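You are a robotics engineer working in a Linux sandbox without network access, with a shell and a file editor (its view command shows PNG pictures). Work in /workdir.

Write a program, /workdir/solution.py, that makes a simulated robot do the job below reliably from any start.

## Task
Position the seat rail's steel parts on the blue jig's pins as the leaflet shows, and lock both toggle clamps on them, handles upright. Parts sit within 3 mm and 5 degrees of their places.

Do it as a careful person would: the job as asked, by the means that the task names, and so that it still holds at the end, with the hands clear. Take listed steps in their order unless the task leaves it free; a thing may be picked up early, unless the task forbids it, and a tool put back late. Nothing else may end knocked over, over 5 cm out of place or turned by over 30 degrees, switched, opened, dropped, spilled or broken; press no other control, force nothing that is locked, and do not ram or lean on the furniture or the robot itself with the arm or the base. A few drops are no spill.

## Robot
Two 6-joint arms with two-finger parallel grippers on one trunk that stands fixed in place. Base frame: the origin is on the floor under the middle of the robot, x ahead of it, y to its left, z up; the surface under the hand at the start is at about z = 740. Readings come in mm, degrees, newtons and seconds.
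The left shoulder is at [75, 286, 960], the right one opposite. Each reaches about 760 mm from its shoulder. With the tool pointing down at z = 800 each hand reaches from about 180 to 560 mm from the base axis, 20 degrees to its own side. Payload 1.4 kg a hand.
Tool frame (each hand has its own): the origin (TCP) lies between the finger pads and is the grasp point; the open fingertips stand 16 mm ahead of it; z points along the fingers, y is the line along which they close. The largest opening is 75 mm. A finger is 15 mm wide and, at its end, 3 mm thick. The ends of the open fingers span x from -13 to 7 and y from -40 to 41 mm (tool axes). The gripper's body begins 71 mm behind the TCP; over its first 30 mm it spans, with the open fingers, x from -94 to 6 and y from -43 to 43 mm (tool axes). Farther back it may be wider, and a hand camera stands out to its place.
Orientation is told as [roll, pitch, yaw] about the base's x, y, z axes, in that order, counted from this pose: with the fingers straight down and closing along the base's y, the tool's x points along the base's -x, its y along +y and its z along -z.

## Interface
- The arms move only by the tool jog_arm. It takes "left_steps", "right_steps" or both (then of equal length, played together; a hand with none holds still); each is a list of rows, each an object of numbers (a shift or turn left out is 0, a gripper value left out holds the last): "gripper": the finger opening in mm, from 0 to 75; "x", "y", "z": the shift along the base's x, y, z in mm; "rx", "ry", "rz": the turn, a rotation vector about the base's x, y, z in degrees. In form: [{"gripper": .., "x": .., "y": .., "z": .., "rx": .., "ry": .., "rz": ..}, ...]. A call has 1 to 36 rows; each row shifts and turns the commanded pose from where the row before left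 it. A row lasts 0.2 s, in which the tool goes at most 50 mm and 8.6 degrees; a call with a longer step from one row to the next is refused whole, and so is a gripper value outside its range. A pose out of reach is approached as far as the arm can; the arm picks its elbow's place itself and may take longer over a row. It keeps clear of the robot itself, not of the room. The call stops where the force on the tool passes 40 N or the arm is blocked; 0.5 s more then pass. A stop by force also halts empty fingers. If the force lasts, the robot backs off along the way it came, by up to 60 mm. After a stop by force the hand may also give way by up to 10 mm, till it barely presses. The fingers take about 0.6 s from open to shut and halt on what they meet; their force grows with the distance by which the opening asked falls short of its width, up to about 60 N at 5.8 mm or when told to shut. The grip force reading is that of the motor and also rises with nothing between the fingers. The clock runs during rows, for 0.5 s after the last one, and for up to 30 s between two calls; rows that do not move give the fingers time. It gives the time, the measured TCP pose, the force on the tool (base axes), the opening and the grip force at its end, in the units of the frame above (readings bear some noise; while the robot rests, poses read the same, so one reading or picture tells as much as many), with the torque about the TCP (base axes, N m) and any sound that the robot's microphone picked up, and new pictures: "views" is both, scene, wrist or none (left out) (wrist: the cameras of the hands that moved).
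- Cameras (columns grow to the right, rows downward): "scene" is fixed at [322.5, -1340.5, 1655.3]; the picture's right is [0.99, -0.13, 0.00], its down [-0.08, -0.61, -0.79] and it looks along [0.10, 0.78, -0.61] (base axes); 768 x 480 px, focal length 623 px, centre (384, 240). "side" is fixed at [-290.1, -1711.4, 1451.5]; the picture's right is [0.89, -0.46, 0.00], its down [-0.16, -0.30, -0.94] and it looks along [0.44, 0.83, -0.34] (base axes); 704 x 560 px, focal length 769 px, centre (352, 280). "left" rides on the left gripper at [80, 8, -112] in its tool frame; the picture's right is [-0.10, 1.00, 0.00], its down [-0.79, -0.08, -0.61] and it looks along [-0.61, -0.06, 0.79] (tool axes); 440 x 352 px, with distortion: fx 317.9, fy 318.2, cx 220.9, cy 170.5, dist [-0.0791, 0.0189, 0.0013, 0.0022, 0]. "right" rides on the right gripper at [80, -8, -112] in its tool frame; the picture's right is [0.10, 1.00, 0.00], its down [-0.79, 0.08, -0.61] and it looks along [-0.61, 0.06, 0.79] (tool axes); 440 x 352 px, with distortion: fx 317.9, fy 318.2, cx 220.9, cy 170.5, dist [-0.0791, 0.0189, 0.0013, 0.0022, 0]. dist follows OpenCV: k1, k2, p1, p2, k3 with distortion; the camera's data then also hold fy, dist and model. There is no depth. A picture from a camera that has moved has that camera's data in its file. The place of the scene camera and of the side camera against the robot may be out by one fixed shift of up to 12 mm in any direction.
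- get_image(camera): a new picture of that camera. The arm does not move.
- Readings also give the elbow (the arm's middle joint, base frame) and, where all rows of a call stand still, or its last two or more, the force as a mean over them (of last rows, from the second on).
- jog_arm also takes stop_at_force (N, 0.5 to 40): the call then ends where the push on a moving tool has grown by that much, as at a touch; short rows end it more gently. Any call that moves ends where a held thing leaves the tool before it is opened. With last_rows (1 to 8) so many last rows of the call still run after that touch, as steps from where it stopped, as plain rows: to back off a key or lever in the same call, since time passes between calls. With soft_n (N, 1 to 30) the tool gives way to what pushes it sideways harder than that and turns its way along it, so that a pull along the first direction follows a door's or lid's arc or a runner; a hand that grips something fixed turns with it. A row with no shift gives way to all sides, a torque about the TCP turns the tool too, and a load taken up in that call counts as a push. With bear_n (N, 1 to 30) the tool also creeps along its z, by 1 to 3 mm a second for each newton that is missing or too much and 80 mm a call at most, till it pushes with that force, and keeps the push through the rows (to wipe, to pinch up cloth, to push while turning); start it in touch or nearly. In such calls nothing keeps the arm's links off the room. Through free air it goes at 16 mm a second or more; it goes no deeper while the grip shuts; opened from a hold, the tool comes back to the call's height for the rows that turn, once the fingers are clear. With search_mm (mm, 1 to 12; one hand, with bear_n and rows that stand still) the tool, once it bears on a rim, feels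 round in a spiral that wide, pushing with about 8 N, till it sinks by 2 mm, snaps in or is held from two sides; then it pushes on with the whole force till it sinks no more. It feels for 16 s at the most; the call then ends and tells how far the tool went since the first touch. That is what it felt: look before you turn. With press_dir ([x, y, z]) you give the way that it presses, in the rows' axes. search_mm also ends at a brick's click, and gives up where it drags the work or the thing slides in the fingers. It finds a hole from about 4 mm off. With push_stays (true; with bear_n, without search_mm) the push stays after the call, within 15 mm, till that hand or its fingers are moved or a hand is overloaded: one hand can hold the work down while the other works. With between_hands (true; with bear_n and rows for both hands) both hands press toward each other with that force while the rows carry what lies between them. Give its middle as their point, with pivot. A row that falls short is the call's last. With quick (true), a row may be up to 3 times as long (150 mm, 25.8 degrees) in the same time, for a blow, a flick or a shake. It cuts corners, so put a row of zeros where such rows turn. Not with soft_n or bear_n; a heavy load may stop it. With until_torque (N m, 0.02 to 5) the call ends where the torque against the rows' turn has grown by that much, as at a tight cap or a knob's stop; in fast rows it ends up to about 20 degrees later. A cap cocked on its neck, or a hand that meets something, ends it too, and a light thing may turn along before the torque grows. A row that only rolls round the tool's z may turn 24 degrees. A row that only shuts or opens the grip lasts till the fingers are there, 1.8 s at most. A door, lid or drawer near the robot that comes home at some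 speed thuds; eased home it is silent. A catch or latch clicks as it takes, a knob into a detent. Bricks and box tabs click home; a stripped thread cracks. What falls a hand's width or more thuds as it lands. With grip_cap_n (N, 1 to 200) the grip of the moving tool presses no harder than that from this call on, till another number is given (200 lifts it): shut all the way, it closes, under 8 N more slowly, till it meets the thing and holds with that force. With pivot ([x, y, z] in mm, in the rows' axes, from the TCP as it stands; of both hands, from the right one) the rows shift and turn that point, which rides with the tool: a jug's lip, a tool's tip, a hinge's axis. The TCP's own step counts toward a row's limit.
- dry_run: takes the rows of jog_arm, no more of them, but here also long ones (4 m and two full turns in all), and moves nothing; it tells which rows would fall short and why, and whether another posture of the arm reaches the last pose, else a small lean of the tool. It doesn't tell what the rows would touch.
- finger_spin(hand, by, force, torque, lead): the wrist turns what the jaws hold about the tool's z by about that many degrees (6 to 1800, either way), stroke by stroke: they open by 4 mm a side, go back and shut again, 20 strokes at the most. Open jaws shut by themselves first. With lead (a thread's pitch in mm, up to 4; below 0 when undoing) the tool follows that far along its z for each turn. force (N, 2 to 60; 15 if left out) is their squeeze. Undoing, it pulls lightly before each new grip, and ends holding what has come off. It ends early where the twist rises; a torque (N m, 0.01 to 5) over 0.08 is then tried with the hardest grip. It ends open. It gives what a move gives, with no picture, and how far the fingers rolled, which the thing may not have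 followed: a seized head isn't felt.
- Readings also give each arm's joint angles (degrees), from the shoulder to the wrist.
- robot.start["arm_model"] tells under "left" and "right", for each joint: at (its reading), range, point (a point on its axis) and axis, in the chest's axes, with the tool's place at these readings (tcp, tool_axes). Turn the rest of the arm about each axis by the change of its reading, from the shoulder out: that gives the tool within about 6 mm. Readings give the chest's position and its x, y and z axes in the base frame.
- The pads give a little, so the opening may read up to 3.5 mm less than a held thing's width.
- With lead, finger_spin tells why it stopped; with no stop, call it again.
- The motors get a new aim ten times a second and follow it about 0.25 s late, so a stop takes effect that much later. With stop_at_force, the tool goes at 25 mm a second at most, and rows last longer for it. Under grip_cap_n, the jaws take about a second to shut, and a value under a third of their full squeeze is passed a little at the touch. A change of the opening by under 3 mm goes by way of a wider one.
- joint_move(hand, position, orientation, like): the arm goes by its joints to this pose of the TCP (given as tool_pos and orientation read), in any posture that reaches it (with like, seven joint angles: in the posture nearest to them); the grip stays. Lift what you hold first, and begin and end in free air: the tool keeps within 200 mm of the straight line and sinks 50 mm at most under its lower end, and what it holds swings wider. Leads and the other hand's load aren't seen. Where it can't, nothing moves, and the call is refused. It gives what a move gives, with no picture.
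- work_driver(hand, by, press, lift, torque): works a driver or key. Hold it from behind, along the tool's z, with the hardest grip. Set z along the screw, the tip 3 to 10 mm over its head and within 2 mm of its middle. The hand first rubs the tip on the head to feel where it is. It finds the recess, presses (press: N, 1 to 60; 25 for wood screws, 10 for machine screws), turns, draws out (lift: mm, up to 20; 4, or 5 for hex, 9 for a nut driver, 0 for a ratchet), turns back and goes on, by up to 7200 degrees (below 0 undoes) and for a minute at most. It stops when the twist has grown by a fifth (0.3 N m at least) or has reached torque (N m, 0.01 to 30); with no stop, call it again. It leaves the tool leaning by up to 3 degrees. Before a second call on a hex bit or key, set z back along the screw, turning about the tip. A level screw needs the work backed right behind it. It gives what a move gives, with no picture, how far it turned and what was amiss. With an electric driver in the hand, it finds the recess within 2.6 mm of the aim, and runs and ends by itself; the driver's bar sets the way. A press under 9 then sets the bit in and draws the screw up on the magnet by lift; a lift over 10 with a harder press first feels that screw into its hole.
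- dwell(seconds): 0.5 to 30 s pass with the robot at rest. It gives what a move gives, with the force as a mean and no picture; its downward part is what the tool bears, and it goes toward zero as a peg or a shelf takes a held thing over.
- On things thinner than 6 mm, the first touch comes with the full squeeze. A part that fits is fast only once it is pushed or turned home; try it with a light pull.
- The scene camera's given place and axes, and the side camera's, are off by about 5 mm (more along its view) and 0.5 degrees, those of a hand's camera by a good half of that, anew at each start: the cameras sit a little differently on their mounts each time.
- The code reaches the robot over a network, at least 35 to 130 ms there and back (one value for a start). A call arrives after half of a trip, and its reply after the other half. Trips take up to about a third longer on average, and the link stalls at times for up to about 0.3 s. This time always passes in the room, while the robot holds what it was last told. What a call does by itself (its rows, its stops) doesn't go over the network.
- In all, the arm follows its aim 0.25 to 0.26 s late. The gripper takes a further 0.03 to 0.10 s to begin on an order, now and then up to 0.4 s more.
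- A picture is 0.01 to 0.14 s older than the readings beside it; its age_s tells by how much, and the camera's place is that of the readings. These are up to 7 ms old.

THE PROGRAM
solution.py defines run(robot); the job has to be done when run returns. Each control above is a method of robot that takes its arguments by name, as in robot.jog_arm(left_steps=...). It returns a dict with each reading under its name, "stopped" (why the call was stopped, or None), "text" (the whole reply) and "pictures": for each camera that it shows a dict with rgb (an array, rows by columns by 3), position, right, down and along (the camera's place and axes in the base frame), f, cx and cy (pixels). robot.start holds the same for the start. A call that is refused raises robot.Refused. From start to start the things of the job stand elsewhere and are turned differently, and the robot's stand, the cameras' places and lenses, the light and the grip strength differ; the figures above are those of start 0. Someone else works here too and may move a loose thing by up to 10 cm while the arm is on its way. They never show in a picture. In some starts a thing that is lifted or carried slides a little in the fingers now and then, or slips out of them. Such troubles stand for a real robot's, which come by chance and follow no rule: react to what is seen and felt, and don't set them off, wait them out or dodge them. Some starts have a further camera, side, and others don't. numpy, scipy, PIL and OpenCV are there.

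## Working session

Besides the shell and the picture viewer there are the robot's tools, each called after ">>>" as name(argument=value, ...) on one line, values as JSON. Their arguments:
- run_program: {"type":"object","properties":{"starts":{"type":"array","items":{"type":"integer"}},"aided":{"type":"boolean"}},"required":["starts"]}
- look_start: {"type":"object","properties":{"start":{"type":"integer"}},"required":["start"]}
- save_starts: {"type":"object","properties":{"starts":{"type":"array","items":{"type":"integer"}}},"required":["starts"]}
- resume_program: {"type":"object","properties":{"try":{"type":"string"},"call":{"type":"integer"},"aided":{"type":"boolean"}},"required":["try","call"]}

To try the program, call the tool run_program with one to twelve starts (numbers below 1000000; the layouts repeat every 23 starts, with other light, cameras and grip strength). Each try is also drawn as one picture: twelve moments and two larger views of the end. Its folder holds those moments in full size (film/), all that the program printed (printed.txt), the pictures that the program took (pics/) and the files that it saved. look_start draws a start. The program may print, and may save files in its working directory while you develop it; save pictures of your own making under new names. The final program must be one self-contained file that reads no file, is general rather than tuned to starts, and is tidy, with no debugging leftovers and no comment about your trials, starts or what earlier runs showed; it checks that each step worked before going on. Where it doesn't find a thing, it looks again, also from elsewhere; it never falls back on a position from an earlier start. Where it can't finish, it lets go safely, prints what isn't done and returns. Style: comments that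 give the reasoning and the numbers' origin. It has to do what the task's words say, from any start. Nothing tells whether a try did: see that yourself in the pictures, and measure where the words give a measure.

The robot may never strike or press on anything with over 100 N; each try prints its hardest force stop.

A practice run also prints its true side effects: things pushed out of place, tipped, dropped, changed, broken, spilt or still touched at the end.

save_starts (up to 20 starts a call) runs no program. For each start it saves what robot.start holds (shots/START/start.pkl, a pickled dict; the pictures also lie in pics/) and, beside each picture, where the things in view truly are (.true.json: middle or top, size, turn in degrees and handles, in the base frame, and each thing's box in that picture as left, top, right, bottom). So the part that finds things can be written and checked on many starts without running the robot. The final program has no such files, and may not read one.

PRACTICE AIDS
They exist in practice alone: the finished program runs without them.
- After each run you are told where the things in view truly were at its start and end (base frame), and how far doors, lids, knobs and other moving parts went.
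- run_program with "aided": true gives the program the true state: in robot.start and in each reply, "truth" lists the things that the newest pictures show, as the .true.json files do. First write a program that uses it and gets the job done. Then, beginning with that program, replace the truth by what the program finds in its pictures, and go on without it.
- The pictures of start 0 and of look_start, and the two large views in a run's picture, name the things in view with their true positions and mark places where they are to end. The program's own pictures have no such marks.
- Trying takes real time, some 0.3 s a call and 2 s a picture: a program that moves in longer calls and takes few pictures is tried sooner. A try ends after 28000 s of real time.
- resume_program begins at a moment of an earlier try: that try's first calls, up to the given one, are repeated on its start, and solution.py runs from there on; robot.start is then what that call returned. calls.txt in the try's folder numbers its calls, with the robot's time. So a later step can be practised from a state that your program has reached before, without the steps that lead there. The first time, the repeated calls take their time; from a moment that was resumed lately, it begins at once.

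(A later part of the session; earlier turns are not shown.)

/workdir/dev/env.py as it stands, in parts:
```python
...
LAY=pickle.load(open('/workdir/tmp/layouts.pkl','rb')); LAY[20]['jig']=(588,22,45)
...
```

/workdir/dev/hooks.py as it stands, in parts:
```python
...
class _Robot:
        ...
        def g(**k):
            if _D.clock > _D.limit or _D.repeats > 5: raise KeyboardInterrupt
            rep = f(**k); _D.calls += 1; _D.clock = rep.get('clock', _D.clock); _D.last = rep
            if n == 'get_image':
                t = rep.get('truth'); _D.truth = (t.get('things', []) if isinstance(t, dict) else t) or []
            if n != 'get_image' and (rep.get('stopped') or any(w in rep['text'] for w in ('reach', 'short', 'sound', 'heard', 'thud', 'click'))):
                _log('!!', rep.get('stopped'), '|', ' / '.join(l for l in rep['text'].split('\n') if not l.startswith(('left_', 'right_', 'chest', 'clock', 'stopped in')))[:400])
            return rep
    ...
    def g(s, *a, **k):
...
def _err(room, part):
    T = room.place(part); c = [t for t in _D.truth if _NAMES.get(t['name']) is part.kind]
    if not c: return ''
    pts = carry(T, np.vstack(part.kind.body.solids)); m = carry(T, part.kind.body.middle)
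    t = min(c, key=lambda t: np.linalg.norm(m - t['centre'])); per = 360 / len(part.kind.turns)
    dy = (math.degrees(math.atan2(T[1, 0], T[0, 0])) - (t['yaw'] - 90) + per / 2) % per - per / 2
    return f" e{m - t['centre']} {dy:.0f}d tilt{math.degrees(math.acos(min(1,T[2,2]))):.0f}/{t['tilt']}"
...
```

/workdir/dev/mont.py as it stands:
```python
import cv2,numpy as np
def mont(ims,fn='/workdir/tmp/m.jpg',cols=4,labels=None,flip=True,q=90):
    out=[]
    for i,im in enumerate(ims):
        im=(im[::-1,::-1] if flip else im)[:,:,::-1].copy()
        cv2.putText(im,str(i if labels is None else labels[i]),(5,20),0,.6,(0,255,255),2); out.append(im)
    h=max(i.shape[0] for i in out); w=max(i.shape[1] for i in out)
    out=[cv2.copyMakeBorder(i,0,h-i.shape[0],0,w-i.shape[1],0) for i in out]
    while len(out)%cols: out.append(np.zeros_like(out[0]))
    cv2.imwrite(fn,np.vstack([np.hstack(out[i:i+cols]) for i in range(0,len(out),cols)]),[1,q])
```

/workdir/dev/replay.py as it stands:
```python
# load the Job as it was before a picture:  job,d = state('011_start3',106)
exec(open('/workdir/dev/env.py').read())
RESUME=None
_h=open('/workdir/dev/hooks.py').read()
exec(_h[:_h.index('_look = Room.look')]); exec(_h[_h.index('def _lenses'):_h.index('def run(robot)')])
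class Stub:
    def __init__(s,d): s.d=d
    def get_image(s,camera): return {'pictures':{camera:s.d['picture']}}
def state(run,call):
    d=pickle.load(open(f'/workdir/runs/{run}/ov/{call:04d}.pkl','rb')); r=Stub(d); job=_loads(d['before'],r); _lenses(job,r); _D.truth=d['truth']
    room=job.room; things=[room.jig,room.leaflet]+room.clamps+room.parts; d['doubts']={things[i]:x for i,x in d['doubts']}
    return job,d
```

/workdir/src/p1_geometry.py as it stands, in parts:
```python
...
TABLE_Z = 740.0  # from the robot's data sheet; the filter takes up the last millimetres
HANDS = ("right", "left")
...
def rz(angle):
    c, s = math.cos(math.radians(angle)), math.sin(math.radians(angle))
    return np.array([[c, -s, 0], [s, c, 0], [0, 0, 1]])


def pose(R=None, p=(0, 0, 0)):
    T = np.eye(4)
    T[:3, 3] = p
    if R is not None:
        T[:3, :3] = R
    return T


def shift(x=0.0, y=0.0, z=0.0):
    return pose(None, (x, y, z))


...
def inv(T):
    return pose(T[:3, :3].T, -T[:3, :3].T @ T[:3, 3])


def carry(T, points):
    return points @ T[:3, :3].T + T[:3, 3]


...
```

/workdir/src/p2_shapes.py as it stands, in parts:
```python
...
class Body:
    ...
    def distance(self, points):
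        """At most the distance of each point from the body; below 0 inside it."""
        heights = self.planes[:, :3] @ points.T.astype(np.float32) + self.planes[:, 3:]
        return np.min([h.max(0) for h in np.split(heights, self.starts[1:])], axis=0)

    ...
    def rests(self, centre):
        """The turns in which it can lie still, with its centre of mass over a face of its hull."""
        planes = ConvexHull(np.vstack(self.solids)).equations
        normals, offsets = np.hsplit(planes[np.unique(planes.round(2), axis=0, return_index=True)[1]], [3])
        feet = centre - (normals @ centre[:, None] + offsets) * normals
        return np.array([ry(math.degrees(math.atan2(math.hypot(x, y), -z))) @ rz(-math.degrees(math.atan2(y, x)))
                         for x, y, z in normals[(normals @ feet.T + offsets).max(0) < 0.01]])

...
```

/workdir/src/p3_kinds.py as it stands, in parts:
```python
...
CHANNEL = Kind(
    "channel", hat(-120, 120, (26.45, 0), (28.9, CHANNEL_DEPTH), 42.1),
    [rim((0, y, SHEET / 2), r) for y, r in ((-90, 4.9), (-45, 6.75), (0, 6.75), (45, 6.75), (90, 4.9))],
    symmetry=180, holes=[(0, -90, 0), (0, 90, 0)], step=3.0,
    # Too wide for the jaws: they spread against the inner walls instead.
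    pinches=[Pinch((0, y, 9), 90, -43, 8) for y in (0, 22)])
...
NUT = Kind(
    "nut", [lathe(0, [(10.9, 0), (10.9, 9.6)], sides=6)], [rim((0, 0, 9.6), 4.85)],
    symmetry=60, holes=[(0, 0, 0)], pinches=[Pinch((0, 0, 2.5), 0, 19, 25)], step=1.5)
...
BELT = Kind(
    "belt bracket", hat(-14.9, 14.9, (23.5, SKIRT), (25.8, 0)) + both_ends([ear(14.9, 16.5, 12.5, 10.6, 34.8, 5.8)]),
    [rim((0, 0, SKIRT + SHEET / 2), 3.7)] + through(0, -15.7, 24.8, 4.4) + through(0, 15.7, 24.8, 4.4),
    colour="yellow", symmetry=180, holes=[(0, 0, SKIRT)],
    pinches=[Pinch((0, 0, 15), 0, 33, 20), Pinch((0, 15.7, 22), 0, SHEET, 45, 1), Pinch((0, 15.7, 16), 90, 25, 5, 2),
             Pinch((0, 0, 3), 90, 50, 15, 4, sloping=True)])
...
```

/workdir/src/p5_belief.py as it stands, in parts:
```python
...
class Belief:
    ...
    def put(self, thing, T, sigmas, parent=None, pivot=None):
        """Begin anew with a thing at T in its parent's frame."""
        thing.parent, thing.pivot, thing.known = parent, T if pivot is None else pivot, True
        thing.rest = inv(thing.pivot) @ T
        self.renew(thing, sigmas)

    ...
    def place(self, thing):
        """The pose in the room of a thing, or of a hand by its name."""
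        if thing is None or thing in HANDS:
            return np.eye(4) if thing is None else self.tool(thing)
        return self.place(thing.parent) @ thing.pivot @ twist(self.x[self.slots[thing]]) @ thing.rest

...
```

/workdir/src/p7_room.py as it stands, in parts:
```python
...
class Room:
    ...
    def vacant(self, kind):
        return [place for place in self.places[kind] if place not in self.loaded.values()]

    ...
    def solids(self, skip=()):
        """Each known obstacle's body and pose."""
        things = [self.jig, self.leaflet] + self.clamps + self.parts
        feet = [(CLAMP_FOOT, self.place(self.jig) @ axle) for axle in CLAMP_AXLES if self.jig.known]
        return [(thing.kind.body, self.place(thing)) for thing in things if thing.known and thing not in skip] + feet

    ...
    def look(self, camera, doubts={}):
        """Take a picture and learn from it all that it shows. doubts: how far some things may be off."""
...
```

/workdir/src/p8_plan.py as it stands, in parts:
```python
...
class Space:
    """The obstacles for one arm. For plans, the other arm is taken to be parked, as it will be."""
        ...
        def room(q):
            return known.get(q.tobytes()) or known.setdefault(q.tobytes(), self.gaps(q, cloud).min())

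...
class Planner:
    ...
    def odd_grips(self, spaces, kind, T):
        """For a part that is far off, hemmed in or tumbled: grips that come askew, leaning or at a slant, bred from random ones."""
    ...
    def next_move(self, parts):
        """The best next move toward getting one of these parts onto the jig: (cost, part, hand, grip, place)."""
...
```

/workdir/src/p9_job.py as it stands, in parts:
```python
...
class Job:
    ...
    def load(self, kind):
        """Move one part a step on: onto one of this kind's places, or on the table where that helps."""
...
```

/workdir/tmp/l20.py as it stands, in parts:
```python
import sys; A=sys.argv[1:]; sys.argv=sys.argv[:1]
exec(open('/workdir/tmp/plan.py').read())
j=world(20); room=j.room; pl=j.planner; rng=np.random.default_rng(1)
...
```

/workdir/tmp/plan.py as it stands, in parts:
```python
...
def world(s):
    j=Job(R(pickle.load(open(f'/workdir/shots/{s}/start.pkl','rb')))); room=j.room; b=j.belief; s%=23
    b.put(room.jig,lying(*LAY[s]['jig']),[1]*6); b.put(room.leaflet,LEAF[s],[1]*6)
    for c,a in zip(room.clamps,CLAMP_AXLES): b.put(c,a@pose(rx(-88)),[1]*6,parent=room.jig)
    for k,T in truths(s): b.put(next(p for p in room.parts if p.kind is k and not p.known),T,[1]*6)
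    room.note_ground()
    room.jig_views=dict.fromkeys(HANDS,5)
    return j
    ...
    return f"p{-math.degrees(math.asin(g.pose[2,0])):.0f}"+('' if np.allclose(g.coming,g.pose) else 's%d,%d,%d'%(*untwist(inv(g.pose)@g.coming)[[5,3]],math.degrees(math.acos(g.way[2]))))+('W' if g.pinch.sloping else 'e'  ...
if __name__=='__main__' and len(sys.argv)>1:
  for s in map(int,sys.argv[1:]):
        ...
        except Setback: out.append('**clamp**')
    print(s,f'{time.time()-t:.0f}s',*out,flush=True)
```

View /workdir/runs/044_start100/film.png

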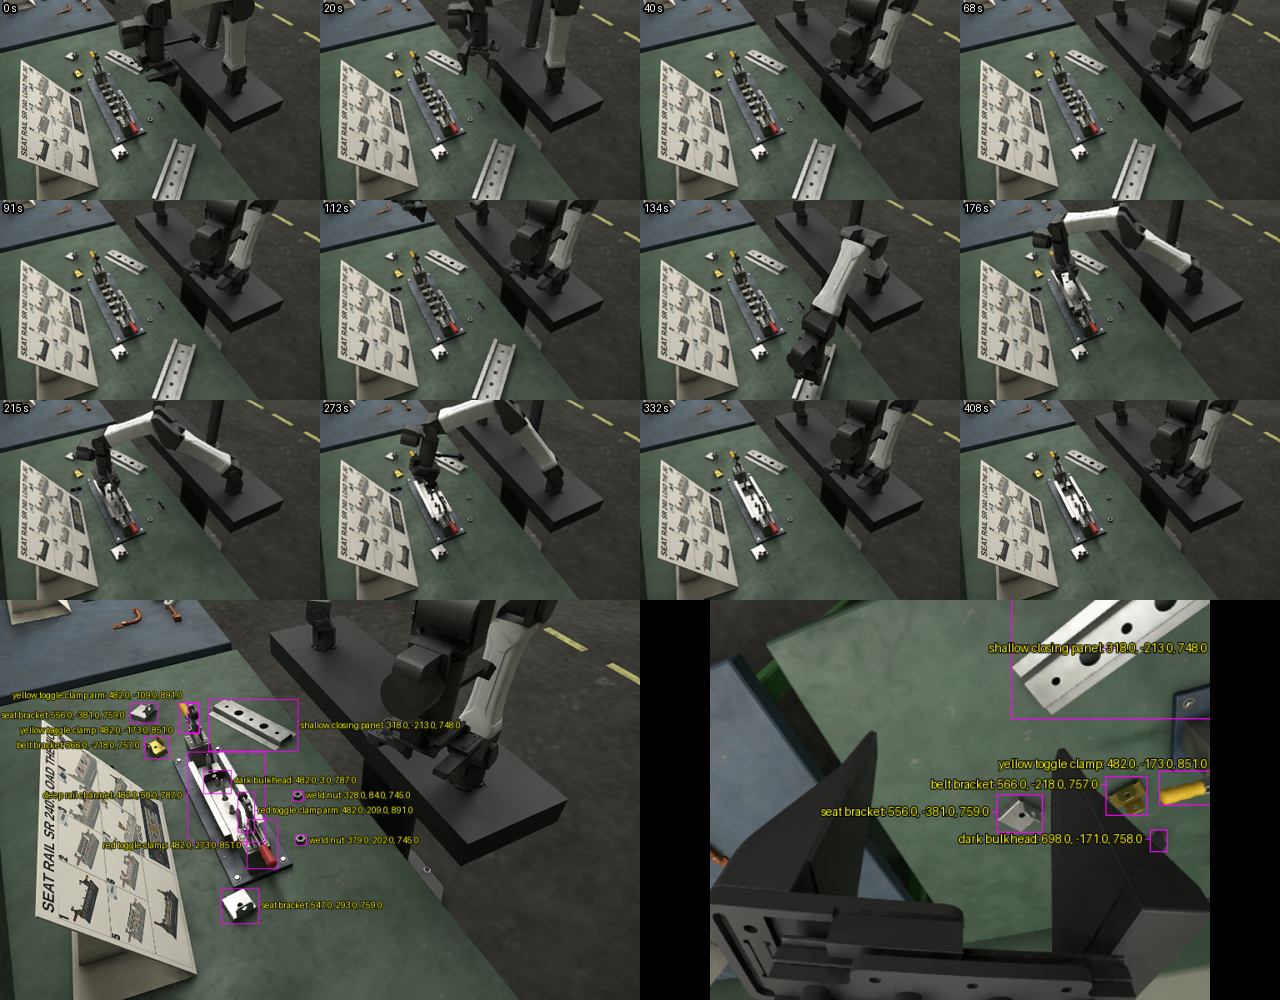

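```bash
cd /workdir; cp -r src tmp/src_bak8; cat > tmp/st.py <<'EOF'
# stress: st.py MODE SEED N      MODE: moved | fallen | yaw
_a=sys_argv=__import__('sys').argv[1:]; __import__('sys').argv[1:]=[]
exec(open('/workdir/tmp/plan.py').read())
tl=lambda T: round(math.degrees(math.acos(np.clip(T[2,2],-1,1))))
def case(mode,seed):
    rng=np.random.default_rng(seed)
    s=int(rng.choice([x for x in range(23) if x!=20])); j=world(s); room=j.room; b=j.belief
    k=int(rng.integers(9)); part=room.parts[k]
    for p in room.parts[:k]:
        pl=room.vacant(p.kind)[int(rng.integers(len(room.vacant(p.kind))))]; b.put(p,pl.pose,[1]*6,parent=room.jig); room.loaded[p]=pl
    T0=room.place(part); kind=part.kind
    for _ in range(1000):
        if mode=='moved': T=shift(*rz(rng.uniform(0,360))@(rng.uniform(40,100),0,0))@T0@pose(rz(rng.uniform(-20,20)))
        elif mode=='yaw': T=shift(*rng.normal(0,15,2))@T0@pose(rz(rng.uniform(0,360) if kind.body.radius<100 else rng.normal(0,15)))
        else:
            c=T0[:3,3]+(room.place(room.jig)[:3,3]-T0[:3,3])*rng.uniform(0,.8)+np.r_[rng.normal(0,50,2),0]
            R=rz(rng.uniform(0,360))@kind.rests[rng.integers(len(kind.rests))] if rng.random()<.6 else rz(rng.uniform(0,360))
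            if kind.body.radius>100 and abs(R[2,1])>.5: continue
            T=pose(R,c); T[2,3]+=TABLE_Z-carry(T,kind.skin)[:,2].min()
        pts=carry(T,kind.skin)
        if pts[:,0].mean()>140 and min(bd.distance(carry(inv(S),pts)).min() for bd,S in room.solids(skip=[part]))>(8 if mode!='fallen' else 0): break
    b.put(part,T,[1]*6); part.tumbled=tl(T)>5
    return s,j,part
if __name__=='__main__' and len(_a)==3:
  for seed in range(int(_a[1]),int(_a[1])+int(_a[2])):
    s,j,part=case(_a[0],seed); T=j.room.place(part); t=time.time()
    near=min((bd.distance(carry(inv(S)@T,part.kind.skin)).min(),round(bd.radius)) for bd,S in j.room.solids(skip=[part]))
    try: c,p,h,g,pl=j.planner.next_move([part]); r=f"ok {c:.0f} {'OTHER' if p is not part else ''} {'jig' if pl.jig else 'table'}"
    except Setback: r='NOPLAN'
    print(seed,'L',s,part.kind.name[:4],T[:2,3].round(),'tilt',tl(T),'near %.0f/%d'%near,r,f'{time.time()-t:.0f}s',flush=True)
EOF
export OMP_NUM_THREADS=1; (timeout 400 python3 tmp/st.py moved 0 150 > tmp/st_moved.txt 2>&1 & timeout 400 python3 tmp/st.py fallen 0 150 > tmp/st_fallen.txt 2>&1; wait); for f in moved fallen; do echo $f $(wc -l < tmp/st_$f.txt); grep -v " ok " tmp/st_$f.txt; done
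```

```text
moved 150
48 L 2 nut [ 156. -186.] tilt 0 near 196/35 NOPLAN 17s
86 L 22 pane [ 203. -388.] tilt 0 near 94/218 NOPLAN 4s
fallen 72
1 L 10 nut [ 162. -158.] tilt 90 near 71/35 NOPLAN 14s
29 L 21 chan [348. 328.] tilt 180 near 20/41 NOPLAN 3s
31 L 12 belt [ 638. -254.] tilt 90 near 12/262 NOPLAN 24s
37 L 3 seat [621. 111.] tilt 90 near 81/218 NOPLAN 14s
45 L 21 pane [ 253. -400.] tilt 180 near 127/218 NOPLAN 1s
52 L 22 pane [ 195. -314.] tilt 0 near 66/218 NOPLAN 5s
59 L 17 pane [ 289. -416.] tilt 180 near 20/41 NOPLAN 1s
63 L 10 pane [ 336. -496.] tilt 180 near 0/218 NOPLAN 1s
66 L 21 belt [ 578. -221.] tilt 124 near 1/218 NOPLAN 7s
```

```bash
cd /workdir; ls runs/044_start100; tail -22 runs/044_start100/calls.txt | cut -c1-260; ls runs/044_start100/pics/*.png | tail -8; python3 - <<'EOF'
import json,glob
for f in sorted(glob.glob('/workdir/runs/044_start100/pics/*.json'))[-7:]:
    d=json.load(open(f)); print(f[-16:],d['position'],d['along'])
EOF
```

```text
calls.txt
film
film.png
pics
printed.txt
solution.py
104 321.6 s jog_arm
105 326.0 s jog_arm
106 326.0 s get_image
107 332.4 s jog_arm
108 337.8 s jog_arm
109 337.8 s get_image
110 340.7 s jog_arm
111 340.8 s get_image
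112 342.0 s joint_move
113 346.6 s jog_arm
114 349.0 s jog_arm
115 353.7 s jog_arm
116 355.3 s jog_arm
117 358.5 s jog_arm
118 358.5 s get_image
119 362.5 s jog_arm
120 363.3 s joint_move
121 366.9 s jog_arm
122 367.0 s get_image
123 373.9 s jog_arm
124 373.9 s get_image
125 408.3 s jog_arm
runs/044_start100/pics/121_left.png
runs/044_start100/pics/127_left.png
runs/044_start100/pics/138_left.png
runs/044_start100/pics/142_right.png
runs/044_start100/pics/144_right.png
runs/044_start100/pics/152_right.png
runs/044_start100/pics/156_right.png
runs/044_start100/pics/159_right.png
cs/127_left.json [361.6, -13.5, 911.3] [0.8478, -0.056, -0.5273]
cs/138_left.json [318.9, 1.1, 957.6] [0.8391, -0.0516, -0.5415]
s/142_right.json [577.8, -311.8, 863.4] [0.1118, 0.9681, -0.2244]
s/144_right.json [586.3, -244.4, 833.5] [0.11, 0.972, -0.2079]
s/152_right.json [586.5, -244.5, 832.3] [0.1131, 0.9733, -0.1997]
s/156_right.json [533.2, -267.7, 935.0] [0.4424, 0.7674, -0.464]
s/159_right.json [502.1, -345.8, 977.5] [0.6471, 0.577, -0.4984]
```

```bash
cd /workdir; grep -l "left the tool" runs/0[23]*/dev.txt | while read f; do echo == $f; grep -n -B3 "!! .*left the tool" $f | sed -E 's/ \([0-9]+ calls, cpu [0-9]+\.[0-9]\)//; s/ +/ /g' | cut -c1-190 | head -9; done | head -90
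```

```text
== runs/021_start10/dev.txt
8-[ 215 779s] nudge shake off [-0.2 -0.6 0.3 0.4 -0.2 -0.2] dp [-1.4 0.9 3.4] F[-0.3 0.6 0.3]
9-[ 216 780s] grip 0 -> 48.1 50.5N
10-[ 217 782s] grip 0 -> 48.1 50.0N
11:[ 218 783s] !! stopped in row 6 (right hand): the held thing left the tool; the commanded pose is now the measured one | right joints allow a turn about the tool's z of: [80.0, -160.0]
--
51-[ 263 919s] nudge shake off [ 0.1 -0.1 0.3 -0.3 0.1 0.1] dp [ 0.3 0.5 -0.4] F[ 0.3 -0.8 -0.7]
52-[ 264 920s] grip 0 -> 46.5 50.2N
53-[ 265 922s] grip 0 -> 46.5 49.7N
54:[ 266 923s] !! stopped in row 6 (right hand): the held thing left the tool; the commanded pose is now the measured one | right joints allow a turn about the tool's z of: [80.0, -160.0]
== runs/022_start10/dev.txt
4-[ 211 763s] nudge shake off [-0.2 -0.8 1.6 -0.7 -0. -0.2] dp [-3.8 3.1 -0.3] F[ 0.2 0.7 -0.1]
5-[ 212 765s] slide miss [-0.3 -1.2 0.4 -0.1 -0.1 0.1] F[ 0.2 -0.2 -0.3]
6-[ 213 770s] nudge shake off [-0.1 -0.5 0.7 -0.3 -0. -0.1] dp [-1.4 0.6 1. ] F[ 0.1 -1.4 -0.2]
7:[ 215 774s] !! stopped in row 5 (right hand): the held thing left the tool; the commanded pose is now the measured one | right joints allow a turn about the tool's z of: [80.0, -160.0]
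--
13-[ 220 788s] nudge shake off [-0.4 0.2 0.4 -0.1 -0.3 -0.6] dp [-3.3 1. -2.7] F[ 0.1 -0.5 -0.1]
14-[ 221 790s] slide miss [ 0. -1. 1.5 0. 0.3 0. ] F[ 0.1 -0.2 0.1]
15-[ 222 795s] nudge shake off [-0.2 0.2 -0.4 0.3 -0.2 -0.2] dp [-0.5 -0.7 0.3] F[-1.5 1.3 -0.1]
16:[ 224 798s] !! stopped in row 4 (right hand): the held thing left the tool; the commanded pose is now the measured one | right joints allow a turn about the tool's z of: [80.0, -160.0]
== runs/027_start10/dev.txt
317-[ 243 780s] slide miss [-1.1 0.5 0.2 0.1 0.1 -0. ] F[ 1.5 -2. -2.3]
318-[ 244 780s] look right: panel* q0.65 sh0.5 s4 e[-2.8 2.8 0.4] 0d tilt3/0
319-[ 244 780s] put panel right jig[ 0. 0. 59.8]@0
320:[ 245 788s] !! stopped in row 31 (right hand): the held thing left the tool; the commanded pose is now the measured one | right joints allow a turn about the tool's z of: [20.0, -210.0]
== runs/027_start26/dev.txt
267-[ 202 627s] slide miss [-1.4 1.1 -0.3 0. -0.1 0. ] F[-0.2 -0.6 -2.8]
268-[ 203 627s] look right: panel* q0.67 sh0.5 s5 e[ 5.7 -0.7 -1. ] 1d tilt3/0
269-[ 203 627s] put panel right jig[ 0. 0. 59.8]@0
270:[ 205 639s] !! stopped in row 12 (right hand): the held thing left the tool; the commanded pose is now the measured one | right joints allow a turn about the tool's z of: [190.0, -50.0]
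== runs/030_start26/dev.txt
1-[ 222 651s] travel right [ 490. -197.8 873.8] q[ 20. 39. 77. 61. 91. -68.] off[ 0.1 0. -0.5 -0.1 -0. -0.1] legs[11, 19, 14]
2-[ 231 675s] travel right [ 330.5 -493.8 798.2] q[-44. 28. 114. 34. 92. 49.] off[ 0.1 -0.2 0.1 -0.3 0. -0.1] legs[18, 15, 53, 11]
3:[ 236 690s] !! stopped in row 8 (right hand): the held thing left the tool; the commanded pose is now the measured one | right joints allow a turn about the tool's z of: [190.0, -50.0]
== runs/031_start26/dev.txt
10-[ 219 773s] settle tol (2, 1.5) miss [0.3 0.5] sag[-0. -0.2 -0.2 0.2 -0. 0. ]
11-[ 220 775s] grip 0 cap 23 -> 48.1 22.7N
12-[ 221 777s] slide miss [-1.5 1.5 0.4 -0.1 -0. 0.1] F[ 1.7 0.1 -3.5]
13:[ 227 787s] !! stopped in row 3 (right hand): the held thing left the tool; the commanded pose is now the measured one | right joints allow a turn about the tool's z of: [70.0, -170.0]
--
23-[ 238 817s] nudge shake off [-0. -0.1 -0.2 0.1 0. 0.1] dp [ 1. -1.2 1.1] F[ 0.9 -0.8 -0.3]
24-[ 238 817s] settle tol (2, 1.5) miss [1.5 1.1] sag[ 0. -0.2 -0.3 0.1 -0. 0. ]
25-[ 239 818s] grip 0 cap 23 -> 47.8 22.5N
26:[ 240 821s] !! stopped in row 9 (right hand): the held thing left the tool; the commanded pose is now the measured one | right joints allow a turn about the tool's z of: [70.0, -170.0]
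== runs/032_start10/dev.txt
48-[ 47 162s] nudge shake off [ 0.1 -0.5 0.8 -0.5 -0.1 0.2] dp [0.7 1.2 0.2] F[ 0.8 1.3 -0.3]
49-[ 47 162s] settle tol (1.5, 1.0) miss [1.4 0.2] sag[-0. -0.2 -0.2 0. -0. -0. ]
50-[ 48 164s] grip 0 cap 200 -> 48.3 49.7N
51:[ 49 166s] !! stopped in row 6 (right hand): the held thing left the tool; the commanded pose is now the measured one | right joints allow a turn about the tool's z of: [90.0, -150.0]
--
57-[ 56 180s] nudge shake off [-0.1 0.1 -0.1 0.1 -0. -0.2] dp [-1. -0.5 0.1] F[-0.2 -0.1 0. ]
58-[ 56 180s] settle tol (1.5, 1.0) miss [1.1 0.1] sag[-0. -0.2 -0.2 0. -0. -0. ]
59-[ 57 182s] grip 0 cap 200 -> 48.0 49.8N
60:[ 58 184s] !! stopped in row 6 (right hand): the held thing left the tool; the commanded pose is now the measured one | right joints allow a turn about the tool's z of: [90.0, -150.0]
== runs/032_start11/dev.txt
200-[ 228 589s] nudge shake off [-0.2 0.2 -0.5 0.3 -0.1 -0. ] dp [ 0.2 -1.6 0.7] F[ 2. -0.5 0.1]
201-[ 228 589s] settle tol (1.5, 1.0) miss [1.3 0.7] sag[-0. 0.2 -0.2 0.2 -0.1 -0. ]
202-[ 229 591s] grip 0 cap 23 -> 48.2 19.3N
203:[ 230 594s] !! stopped in row 9 (right hand): the held thing left the tool; the commanded pose is now the measured one | right joints allow a turn about the tool's z of: [80.0, -160.0]
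--
228-[ 257 668s] settle tol (1.5, 1.0) miss [0.9 0.7] sag[ 0.1 -0.1 -0.4 0.2 -0. 0.1]
229-[ 258 670s] grip 0 cap 23 -> 46.7 19.5N
230-[ 259 672s] slide miss [-2.8 2. -1.1 -0.4 -0.4 -0. ] F[ 3.7 -2.4 -1.6]
231:[ 260 674s] !! stopped in row 7 (right hand): the held thing left the tool; the commanded pose is now the measured one | right joints allow a turn about the tool's z of: [80.0, -160.0]
== runs/032_start19/dev.txt
82-[ 89 260s] nudge shake off [-0. 0. -0.3 0.1 0. -0.1] dp [ 0.9 -0.8 0.8] F[-0.8 0.4 0.3]
83-[ 89 260s] settle tol (1.5, 1.0) miss [1.3 0.7] sag[ 0. -0.2 -0.1 -0. -0. -0. ]
84-[ 90 262s] grip 0 cap 200 -> 48.0 57.6N
85:[ 91 265s] !! stopped in row 9 (right hand): the held thing left the tool; the commanded pose is now the measured one | right joints allow a turn about the tool's z of: [40.0, -200.0]
--
186-[ 211 556s] nudge shake off [-0.2 -0.1 -0.1 0.1 -0.1 -0.1] dp [-0.2 -1. 1. ] F[0.5 0.5 1.3]
187-[ 211 556s] settle tol (1.5, 1.0) miss [1. 1.] sag[-0.1 -0.2 -0.2 -0. -0. 0. ]
188-[ 212 557s] grip 0 cap 23 -> 48.5 19.2N
189:[ 213 560s] !! stopped in row 9 (right hand): the held thing left the tool; the commanded pose is now the measured one | right joints allow a turn about the tool's z of: [40.0, -190.0]
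== runs/032_start26/dev.txt
44-[ 42 141s] settle tol (1.5, 1.0) miss [0.6 0.3] sag[-0. -0.2 -0.1 -0.1 -0. -0. ]
45-[ 43 143s] grip 0 cap 200 -> 47.6 58.3N
46-[ 44 145s] slide miss [-1. 1.1 1.3 -0.1 -0. 0.1] F[ 0.2 -0.3 -2.2]
47:[ 45 147s] !! stopped in row 8 (right hand): the held thing left the tool; the commanded pose is now the measured one | right joints allow a turn about the tool's z of: [70.0, -180.0]
--
53-[ 52 162s] settle tol (1.5, 1.0) miss [1. 0.7] sag[-0. -0.2 -0.1 -0.1 -0. -0. ]
54-[ 53 163s] grip 0 cap 200 -> 47.5 58.4N
55-[ 54 166s] slide miss [-1.8 2. -0.2 -0.5 -0.3 0. ] F[ 0.1 -0.9 -3.4]
56:[ 55 167s] !! stopped in row 5 (right hand): the held thing left the tool; the commanded pose is now the measured one | right joints allow a turn about the tool's z of: [60.0, -180.0]
== runs/033_start10/dev.txt
62-[ 66 198s] nudge shake off [ 0.2 -0.1 0.1 -0.2 0.2 0.1] dp [1. 0.1 0.6] F[-0.8 -0.8 0.9]
63-[ 67 203s] nudge shake off [ 0.1 -0.1 0.1 0. 0.2 0. ] dp [0.1 0.3 0.6] F[-1.6 1.1 0.3]
64-[ 69 207s] slide miss [-0.8 0.4 0.6 -0.2 0. 0. ] F[-0.3 -1.2 -2.9]
65:[ 70 209s] !! stopped in row 8 (right hand): the held thing left the tool; the commanded pose is now the measured one | right joints allow a turn about the tool's z of: [170.0, -70.0]
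--
```

```bash
cd /workdir; python3 - <<'EOF'
import cv2,numpy as np
ims=[cv2.imread(f'runs/044_start100/pics/{n}_right.png') for n in (142,152,156,159)]
ims=[cv2.resize((255*(i/255.)**.6).astype(np.uint8),None,fx=1.4,fy=1.4) for i in ims]
cv2.imwrite('tmp/ov.png',np.vstack([np.hstack(ims[:2]),np.hstack(ims[2:])]))
EOF
cat dev/ov.py; for s in 24 29 30 32 35 37; do echo $s $(ls runs/043_start$s/ov/*.jpg | tail -2 | xargs -n1 basename); done
```

```text
import sys,cv2,numpy as np
run=sys.argv[1]; cols=int(sys.argv[2]); ims=[]
for n in sys.argv[3:]:
    r=run
    if ':' in n: r,n=n.split(':')
    im=cv2.imread(f'/workdir/runs/{r}/ov/{int(n):04d}.jpg')
    im=cv2.resize(im[:610],(int(1560/cols),int(1560/cols*610/880)),interpolation=cv2.INTER_AREA) if im.shape[1]==880 else cv2.resize(im,(int(1560/cols),int(1560/cols*610/880)),interpolation=cv2.INTER_AREA)
    cv2.putText(im,n,(5,20),0,0.7,(0,255,255),2); ims.append(im)
while len(ims)%cols: ims.append(ims[0]*0)
cv2.imwrite('/workdir/tmp/ov.png',np.vstack([np.hstack(ims[i:i+cols]) for i in range(0,len(ims),cols)]))
24 0430.jpg 0441.jpg
29 0373.jpg 0375.jpg
30 0225.jpg 0227.jpg
32 0289.jpg 0298.jpg
35 0255.jpg 0257.jpg
37 0359.jpg 0361.jpg
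```

View /workdir/tmp/ov.png

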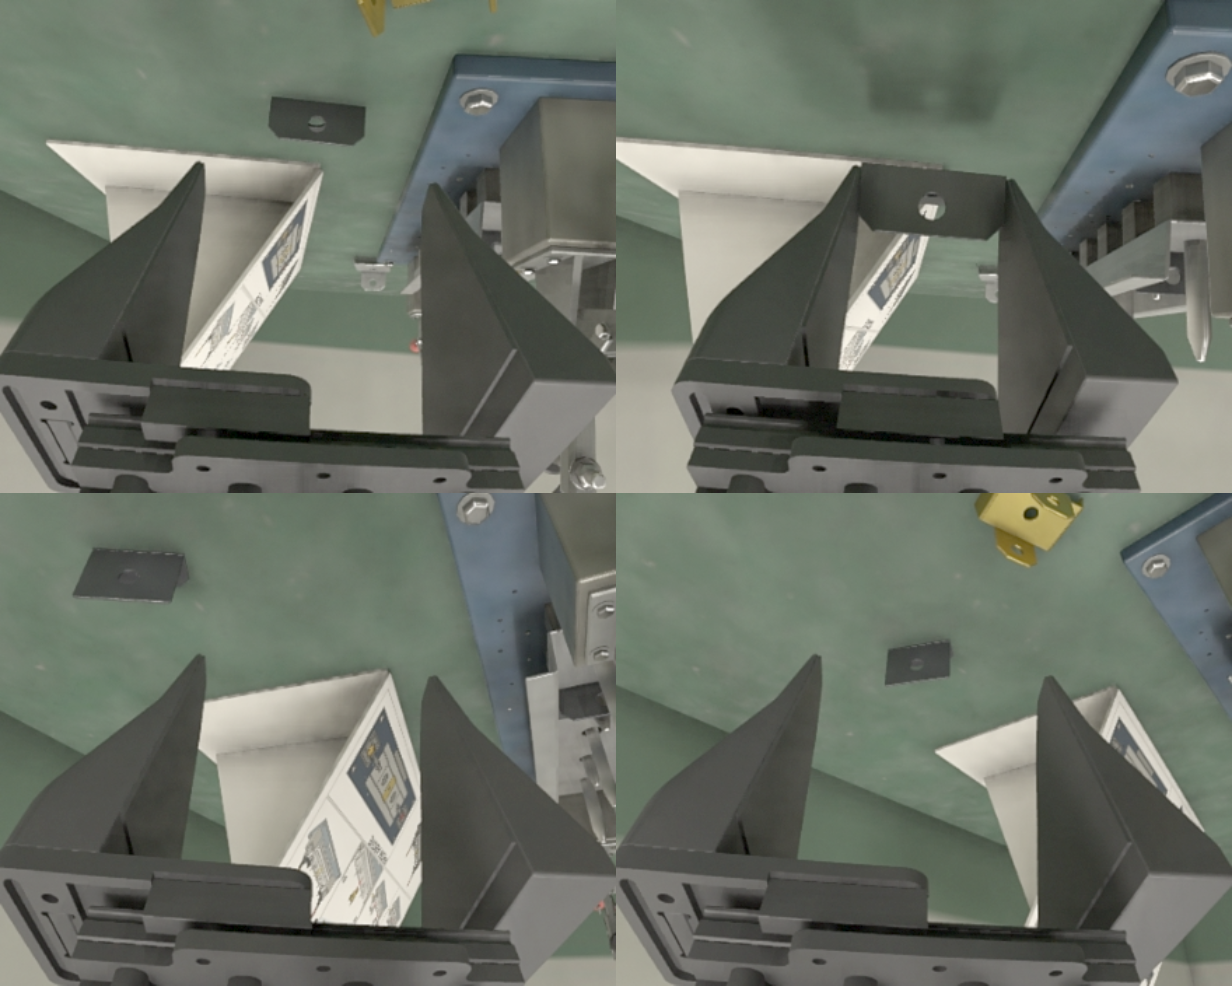

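```bash
cd /workdir; python3 dev/ov.py 043_start24 3 441 043_start29:375 043_start30:227 043_start32:298 043_start35:257 043_start37:361; cat > tmp/d6.py <<'EOF'
exec(open('/workdir/dev/replay.py').read())
tl=lambda T: round(math.degrees(math.acos(np.clip(T[2,2],-1,1))))
CASES={24:(441,NUT),29:(375,BELT),30:(227,CHANNEL),32:(298,NUT),35:(257,NUT),37:(361,CHANNEL)}
def get(s):
    call,kind=CASES[s]; job,d=state(f'043_start{s}',call); room=job.room; room.look(d['camera'],d['doubts'])
    return job,[p for p in room.parts if p.kind is kind and p not in room.loaded],d
if __name__=='__main__' and len(sys.argv)>1:
  for s in map(int,sys.argv[1:]):
    job,ps,d=get(s); room=job.room
    for p in ps:
        T=room.place(p); L=inv(room.place(room.jig))@T
        print(s,p.kind.name,p.known,T[:3,3],'jigframe',L[:3,3],'tilt',tl(T),p.tumbled,_err(room,p),'jig',room.place(room.jig)[:2,3])
        sp={h:Space(room,h,skip=[p]) for h in HANDS}; t=time.time()
        print('   odd',[(round(c),h,180-tl(T@g.coming)) for c,h,g in job.planner.odd_grips(sp,p.kind,T)],f'{time.time()-t:.0f}s')
EOF
OMP_NUM_THREADS=1 python3 tmp/d6.py 24 29 30 32 35 37
```

```text
24 nut True [ 485.9 -186.   757.5] jigframe [-50.2  10.9  17.4] tilt 115 True  e[ 5.2  3.6 -1.5] 23d tilt115/0 jig [ 536.1 -196.9]
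   odd [] 6s
24 nut True [ 536.  -151.9  777. ] jigframe [-0.2 44.9 37.2] tilt 0 False  e[ 4.   3.1 -0.2] 1d tilt0/180 jig [ 536.1 -196.9]
   odd [(9, 'right', 15), (9, 'right', 25), (13, 'right', 12)] 9s
29 belt bracket True [ 745.5 -473.5  755.4] jigframe [ 207.7 -324.7   16.3] tilt 89 True  e[ 5.4  0.2 -1.4] -13d tilt89/90 jig [ 537.5 -148.9]
   odd [] 0s
30 channel True [417.3 -69.4 773.5] jigframe [-111.8  127.5   33.2] tilt 170 True  e[-3.5  3.2 -0.2] 1d tilt170/170 jig [ 529.2 -196.7]
   odd [] 1s
32 nut True [ 426.  -157.8  761.3] jigframe [-53.6  41.4  21.3] tilt 143 True  e[-17.9  25.  -47.6] -29d tilt143/0 jig [ 479.4 -199.4]
   odd [] 7s
32 nut True [ 479.4 -244.6  777. ] jigframe [ -0.1 -45.2  37.2] tilt 0 False  e[-2.6  0.4 -0.2] -1d tilt0/0 jig [ 479.4 -199.4]
   odd [(7, 'right', 24), (10, 'right', 20), (10, 'right', 14)] 11s
35 nut True [ 475.7 -154.9  757.2] jigframe [-51.3 -53.   17.1] tilt 141 True  e[-67.4 -41.6 -31.6] -18d tilt141/90 jig [ 526.9 -101.9]
   odd [] 6s
37 channel True [ 369.6 -269.5  779.1] jigframe [-113.2  -17.8   39. ] tilt 159 True  e[-0.  -2.   0.1] -0d tilt159/159 jig [ 482.6 -251.8]
   odd [] 1s
```

View /workdir/tmp/ov.png

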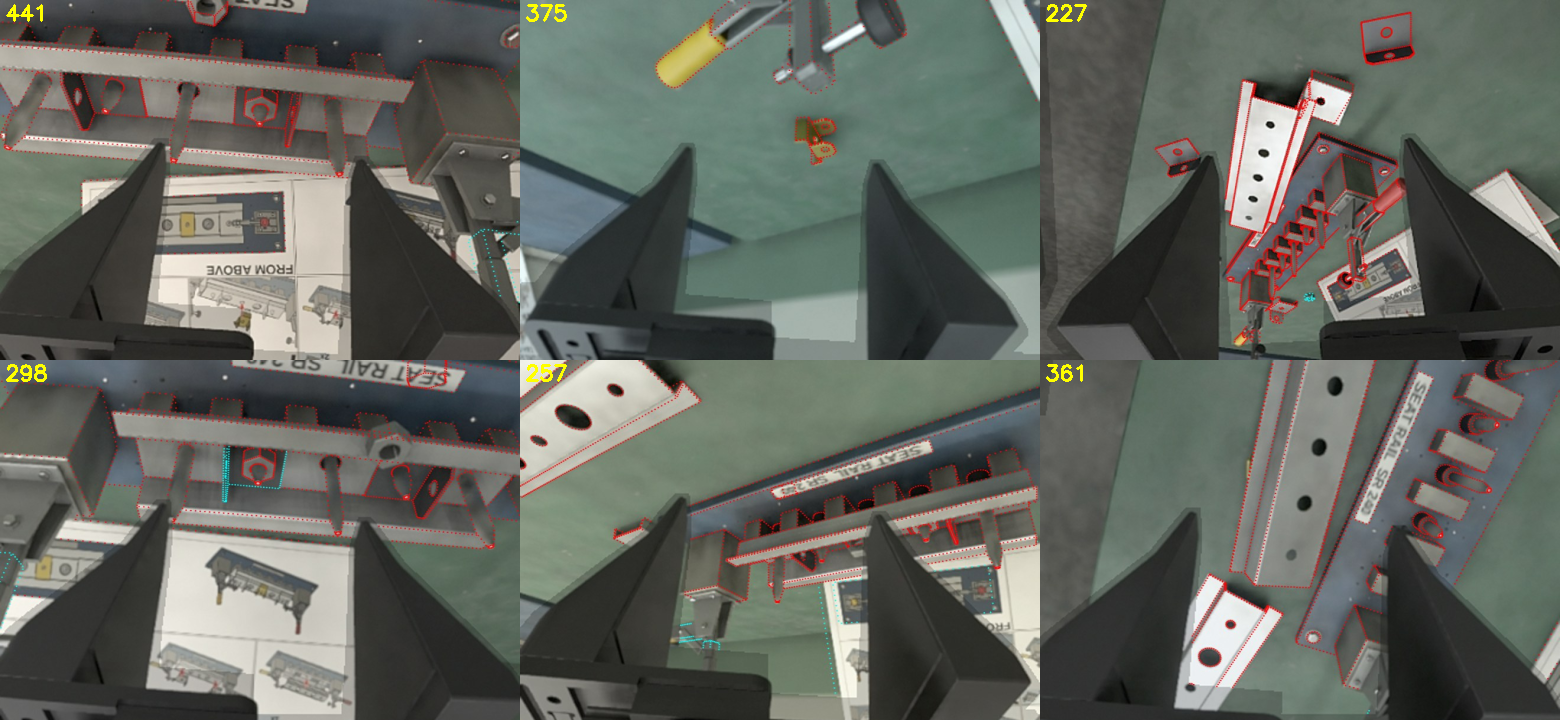

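```bash
cd /workdir; export OMP_NUM_THREADS=1; python3 - <<'EOF'
exec(open('/workdir/dev/env.py').read())
print(LAY[20]); L=pickle.load(open('tmp/leaf.pkl','rb'))[20]; print(L[:3,3],math.degrees(math.atan2(L[1,0],L[0,0])))
for s in range(23): print(s,LAY[s]['jig'],end='; ')
EOF
timeout 500 python3 tmp/plan.py 20; ls tmp/*.py | tr '\n' ' '
```

```text
{'jig': (588, 22, 45), 'parts': [('channel', 264.0, 256.0, 27.0), ('panel', 745.0, -328.0, 136.0), ('bulkhead', 392.0, -89.0, -21.0), ('nut', 607.0, -242.0, -110.0), ('seat', 437.0, 237.0, 101.0), ('bulkhead', 423.0, 19.0, 100.0), ('nut', 347.0, 51.0, -23.0), ('seat', 789.0, -201.0, 140.0), ('belt', 475.0, -53.0, 42.0), ('leaflet', 705.0, 293.0, -40.0)]}
[644.71 221.15 740.  ] 50.0
0 (np.float64(532.0), np.float64(-200.0), np.float64(0.0)); 1 (np.float64(532.0), np.float64(-200.0), np.float64(0.0)); 2 (np.float64(432.0), np.float64(-250.0), np.float64(0.0)); 3 (np.float64(482.0), np.float64(-200.0), np.float64(0.0)); 4 (np.float64(482.0), np.float64(-200.0), np.float64(0.0)); 5 (np.float64(432.0), np.float64(200.0), np.float64(0.0)); 6 (np.float64(532.0), np.float64(-150.0), np.float64(0.0)); 7 (np.float64(532.0), np.float64(-200.0), np.float64(0.0)); 8 (np.float64(482.0), np.float64(50.0), np.float64(0.0)); 9 (np.float64(482.0), np.float64(-200.0), np.float64(0.0)); 10 (np.float64(432.0), np.float64(-250.0), np.float64(0.0)); 11 (np.float64(532.0), np.float64(-200.0), 0); 12 (np.float64(532.0), np.float64(-100.0), np.float64(0.0)); 13 (np.float64(482.0), np.float64(-150.0), np.float64(0.0)); 14 (np.float64(482.0), np.float64(-250.0), np.float64(0.0)); 15 (np.float64(482.0), np.float64(-200.0), np.float64(0.0)); 16 (np.float64(532.0), np.float64(-100.0), np.float64(0.0)); 17 (np.float64(482.0), np.float64(-150.0), np.float64(0.0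)); 18 (np.float64(532.0), np.float64(-100.0), np.float64(0.0)); 19 (np.float64(482.0), np.float64(-150.0), np.float64(0.0)); 20 (588, 22, 45); 21 (np.float64(482.0), np.float64(-50.0), np.float64(0.0)); 22 (np.float64(382.0), np.float64(-50.0), np.float64(0.0)); 20 14s **chan[264. 256.]** buR4p40 buR6p40 **nut[ 607. -242.]** **nut[347.  51.]** **pane[ 745. -328.]** seL12p-30e> seL2p-20 **seat[ 792. -204.]** beR4p40 R R
tmp/a.py tmp/a1.py tmp/a10.py tmp/a2.py tmp/a3.py tmp/a4.py tmp/a5.py tmp/b.py tmp/c.py tmp/c2.py tmp/d.py tmp/d1.py tmp/d2.py tmp/d3.py tmp/d4.py tmp/d5.py tmp/d6.py tmp/e.py tmp/e1.py tmp/e10.py tmp/e11.py tmp/e12.py tmp/e13.py tmp/e14.py tmp/e15.py tmp/e16.py tmp/e17.py tmp/e18.py tmp/e19.py tmp/e2.py tmp/e20.py tmp/e21.py tmp/e22.py tmp/e3.py tmp/e4.py tmp/e5.py tmp/e6.py tmp/e7.py tmp/e8.py tmp/e9.py tmp/exp1.py tmp/exp2.py tmp/exp3.py tmp/exp4.py tmp/f.py tmp/final_038.py tmp/final_044.py tmp/g.py tmp/h.py tmp/h2.py tmp/j.py tmp/j1.py tmp/k.py tmp/k1.py tmp/k2.py tmp/k3.py tmp/k4.py tmp/k5.py tmp/k6.py tmp/l20.py tmp/leaf.py tmp/p.py tmp/plan.py tmp/q.py tmp/r.py tmp/r2.py tmp/run_collect.py tmp/s1.py tmp/sh1.py tmp/sh2.py tmp/sh3.py tmp/sh4.py tmp/sh5.py tmp/sh6.py tmp/sh7.py tmp/st.py tmp/t1.py tmp/t2.py tmp/v1.py tmp/v2.py tmp/why.py tmp/x1.py tmp/x10.py tmp/x11.py tmp/x2.py tmp/x3.py tmp/x4.py tmp/x5.py tmp/x6.py tmp/x7.py tmp/x8.py tmp/x9.py tmp/z.py 
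```

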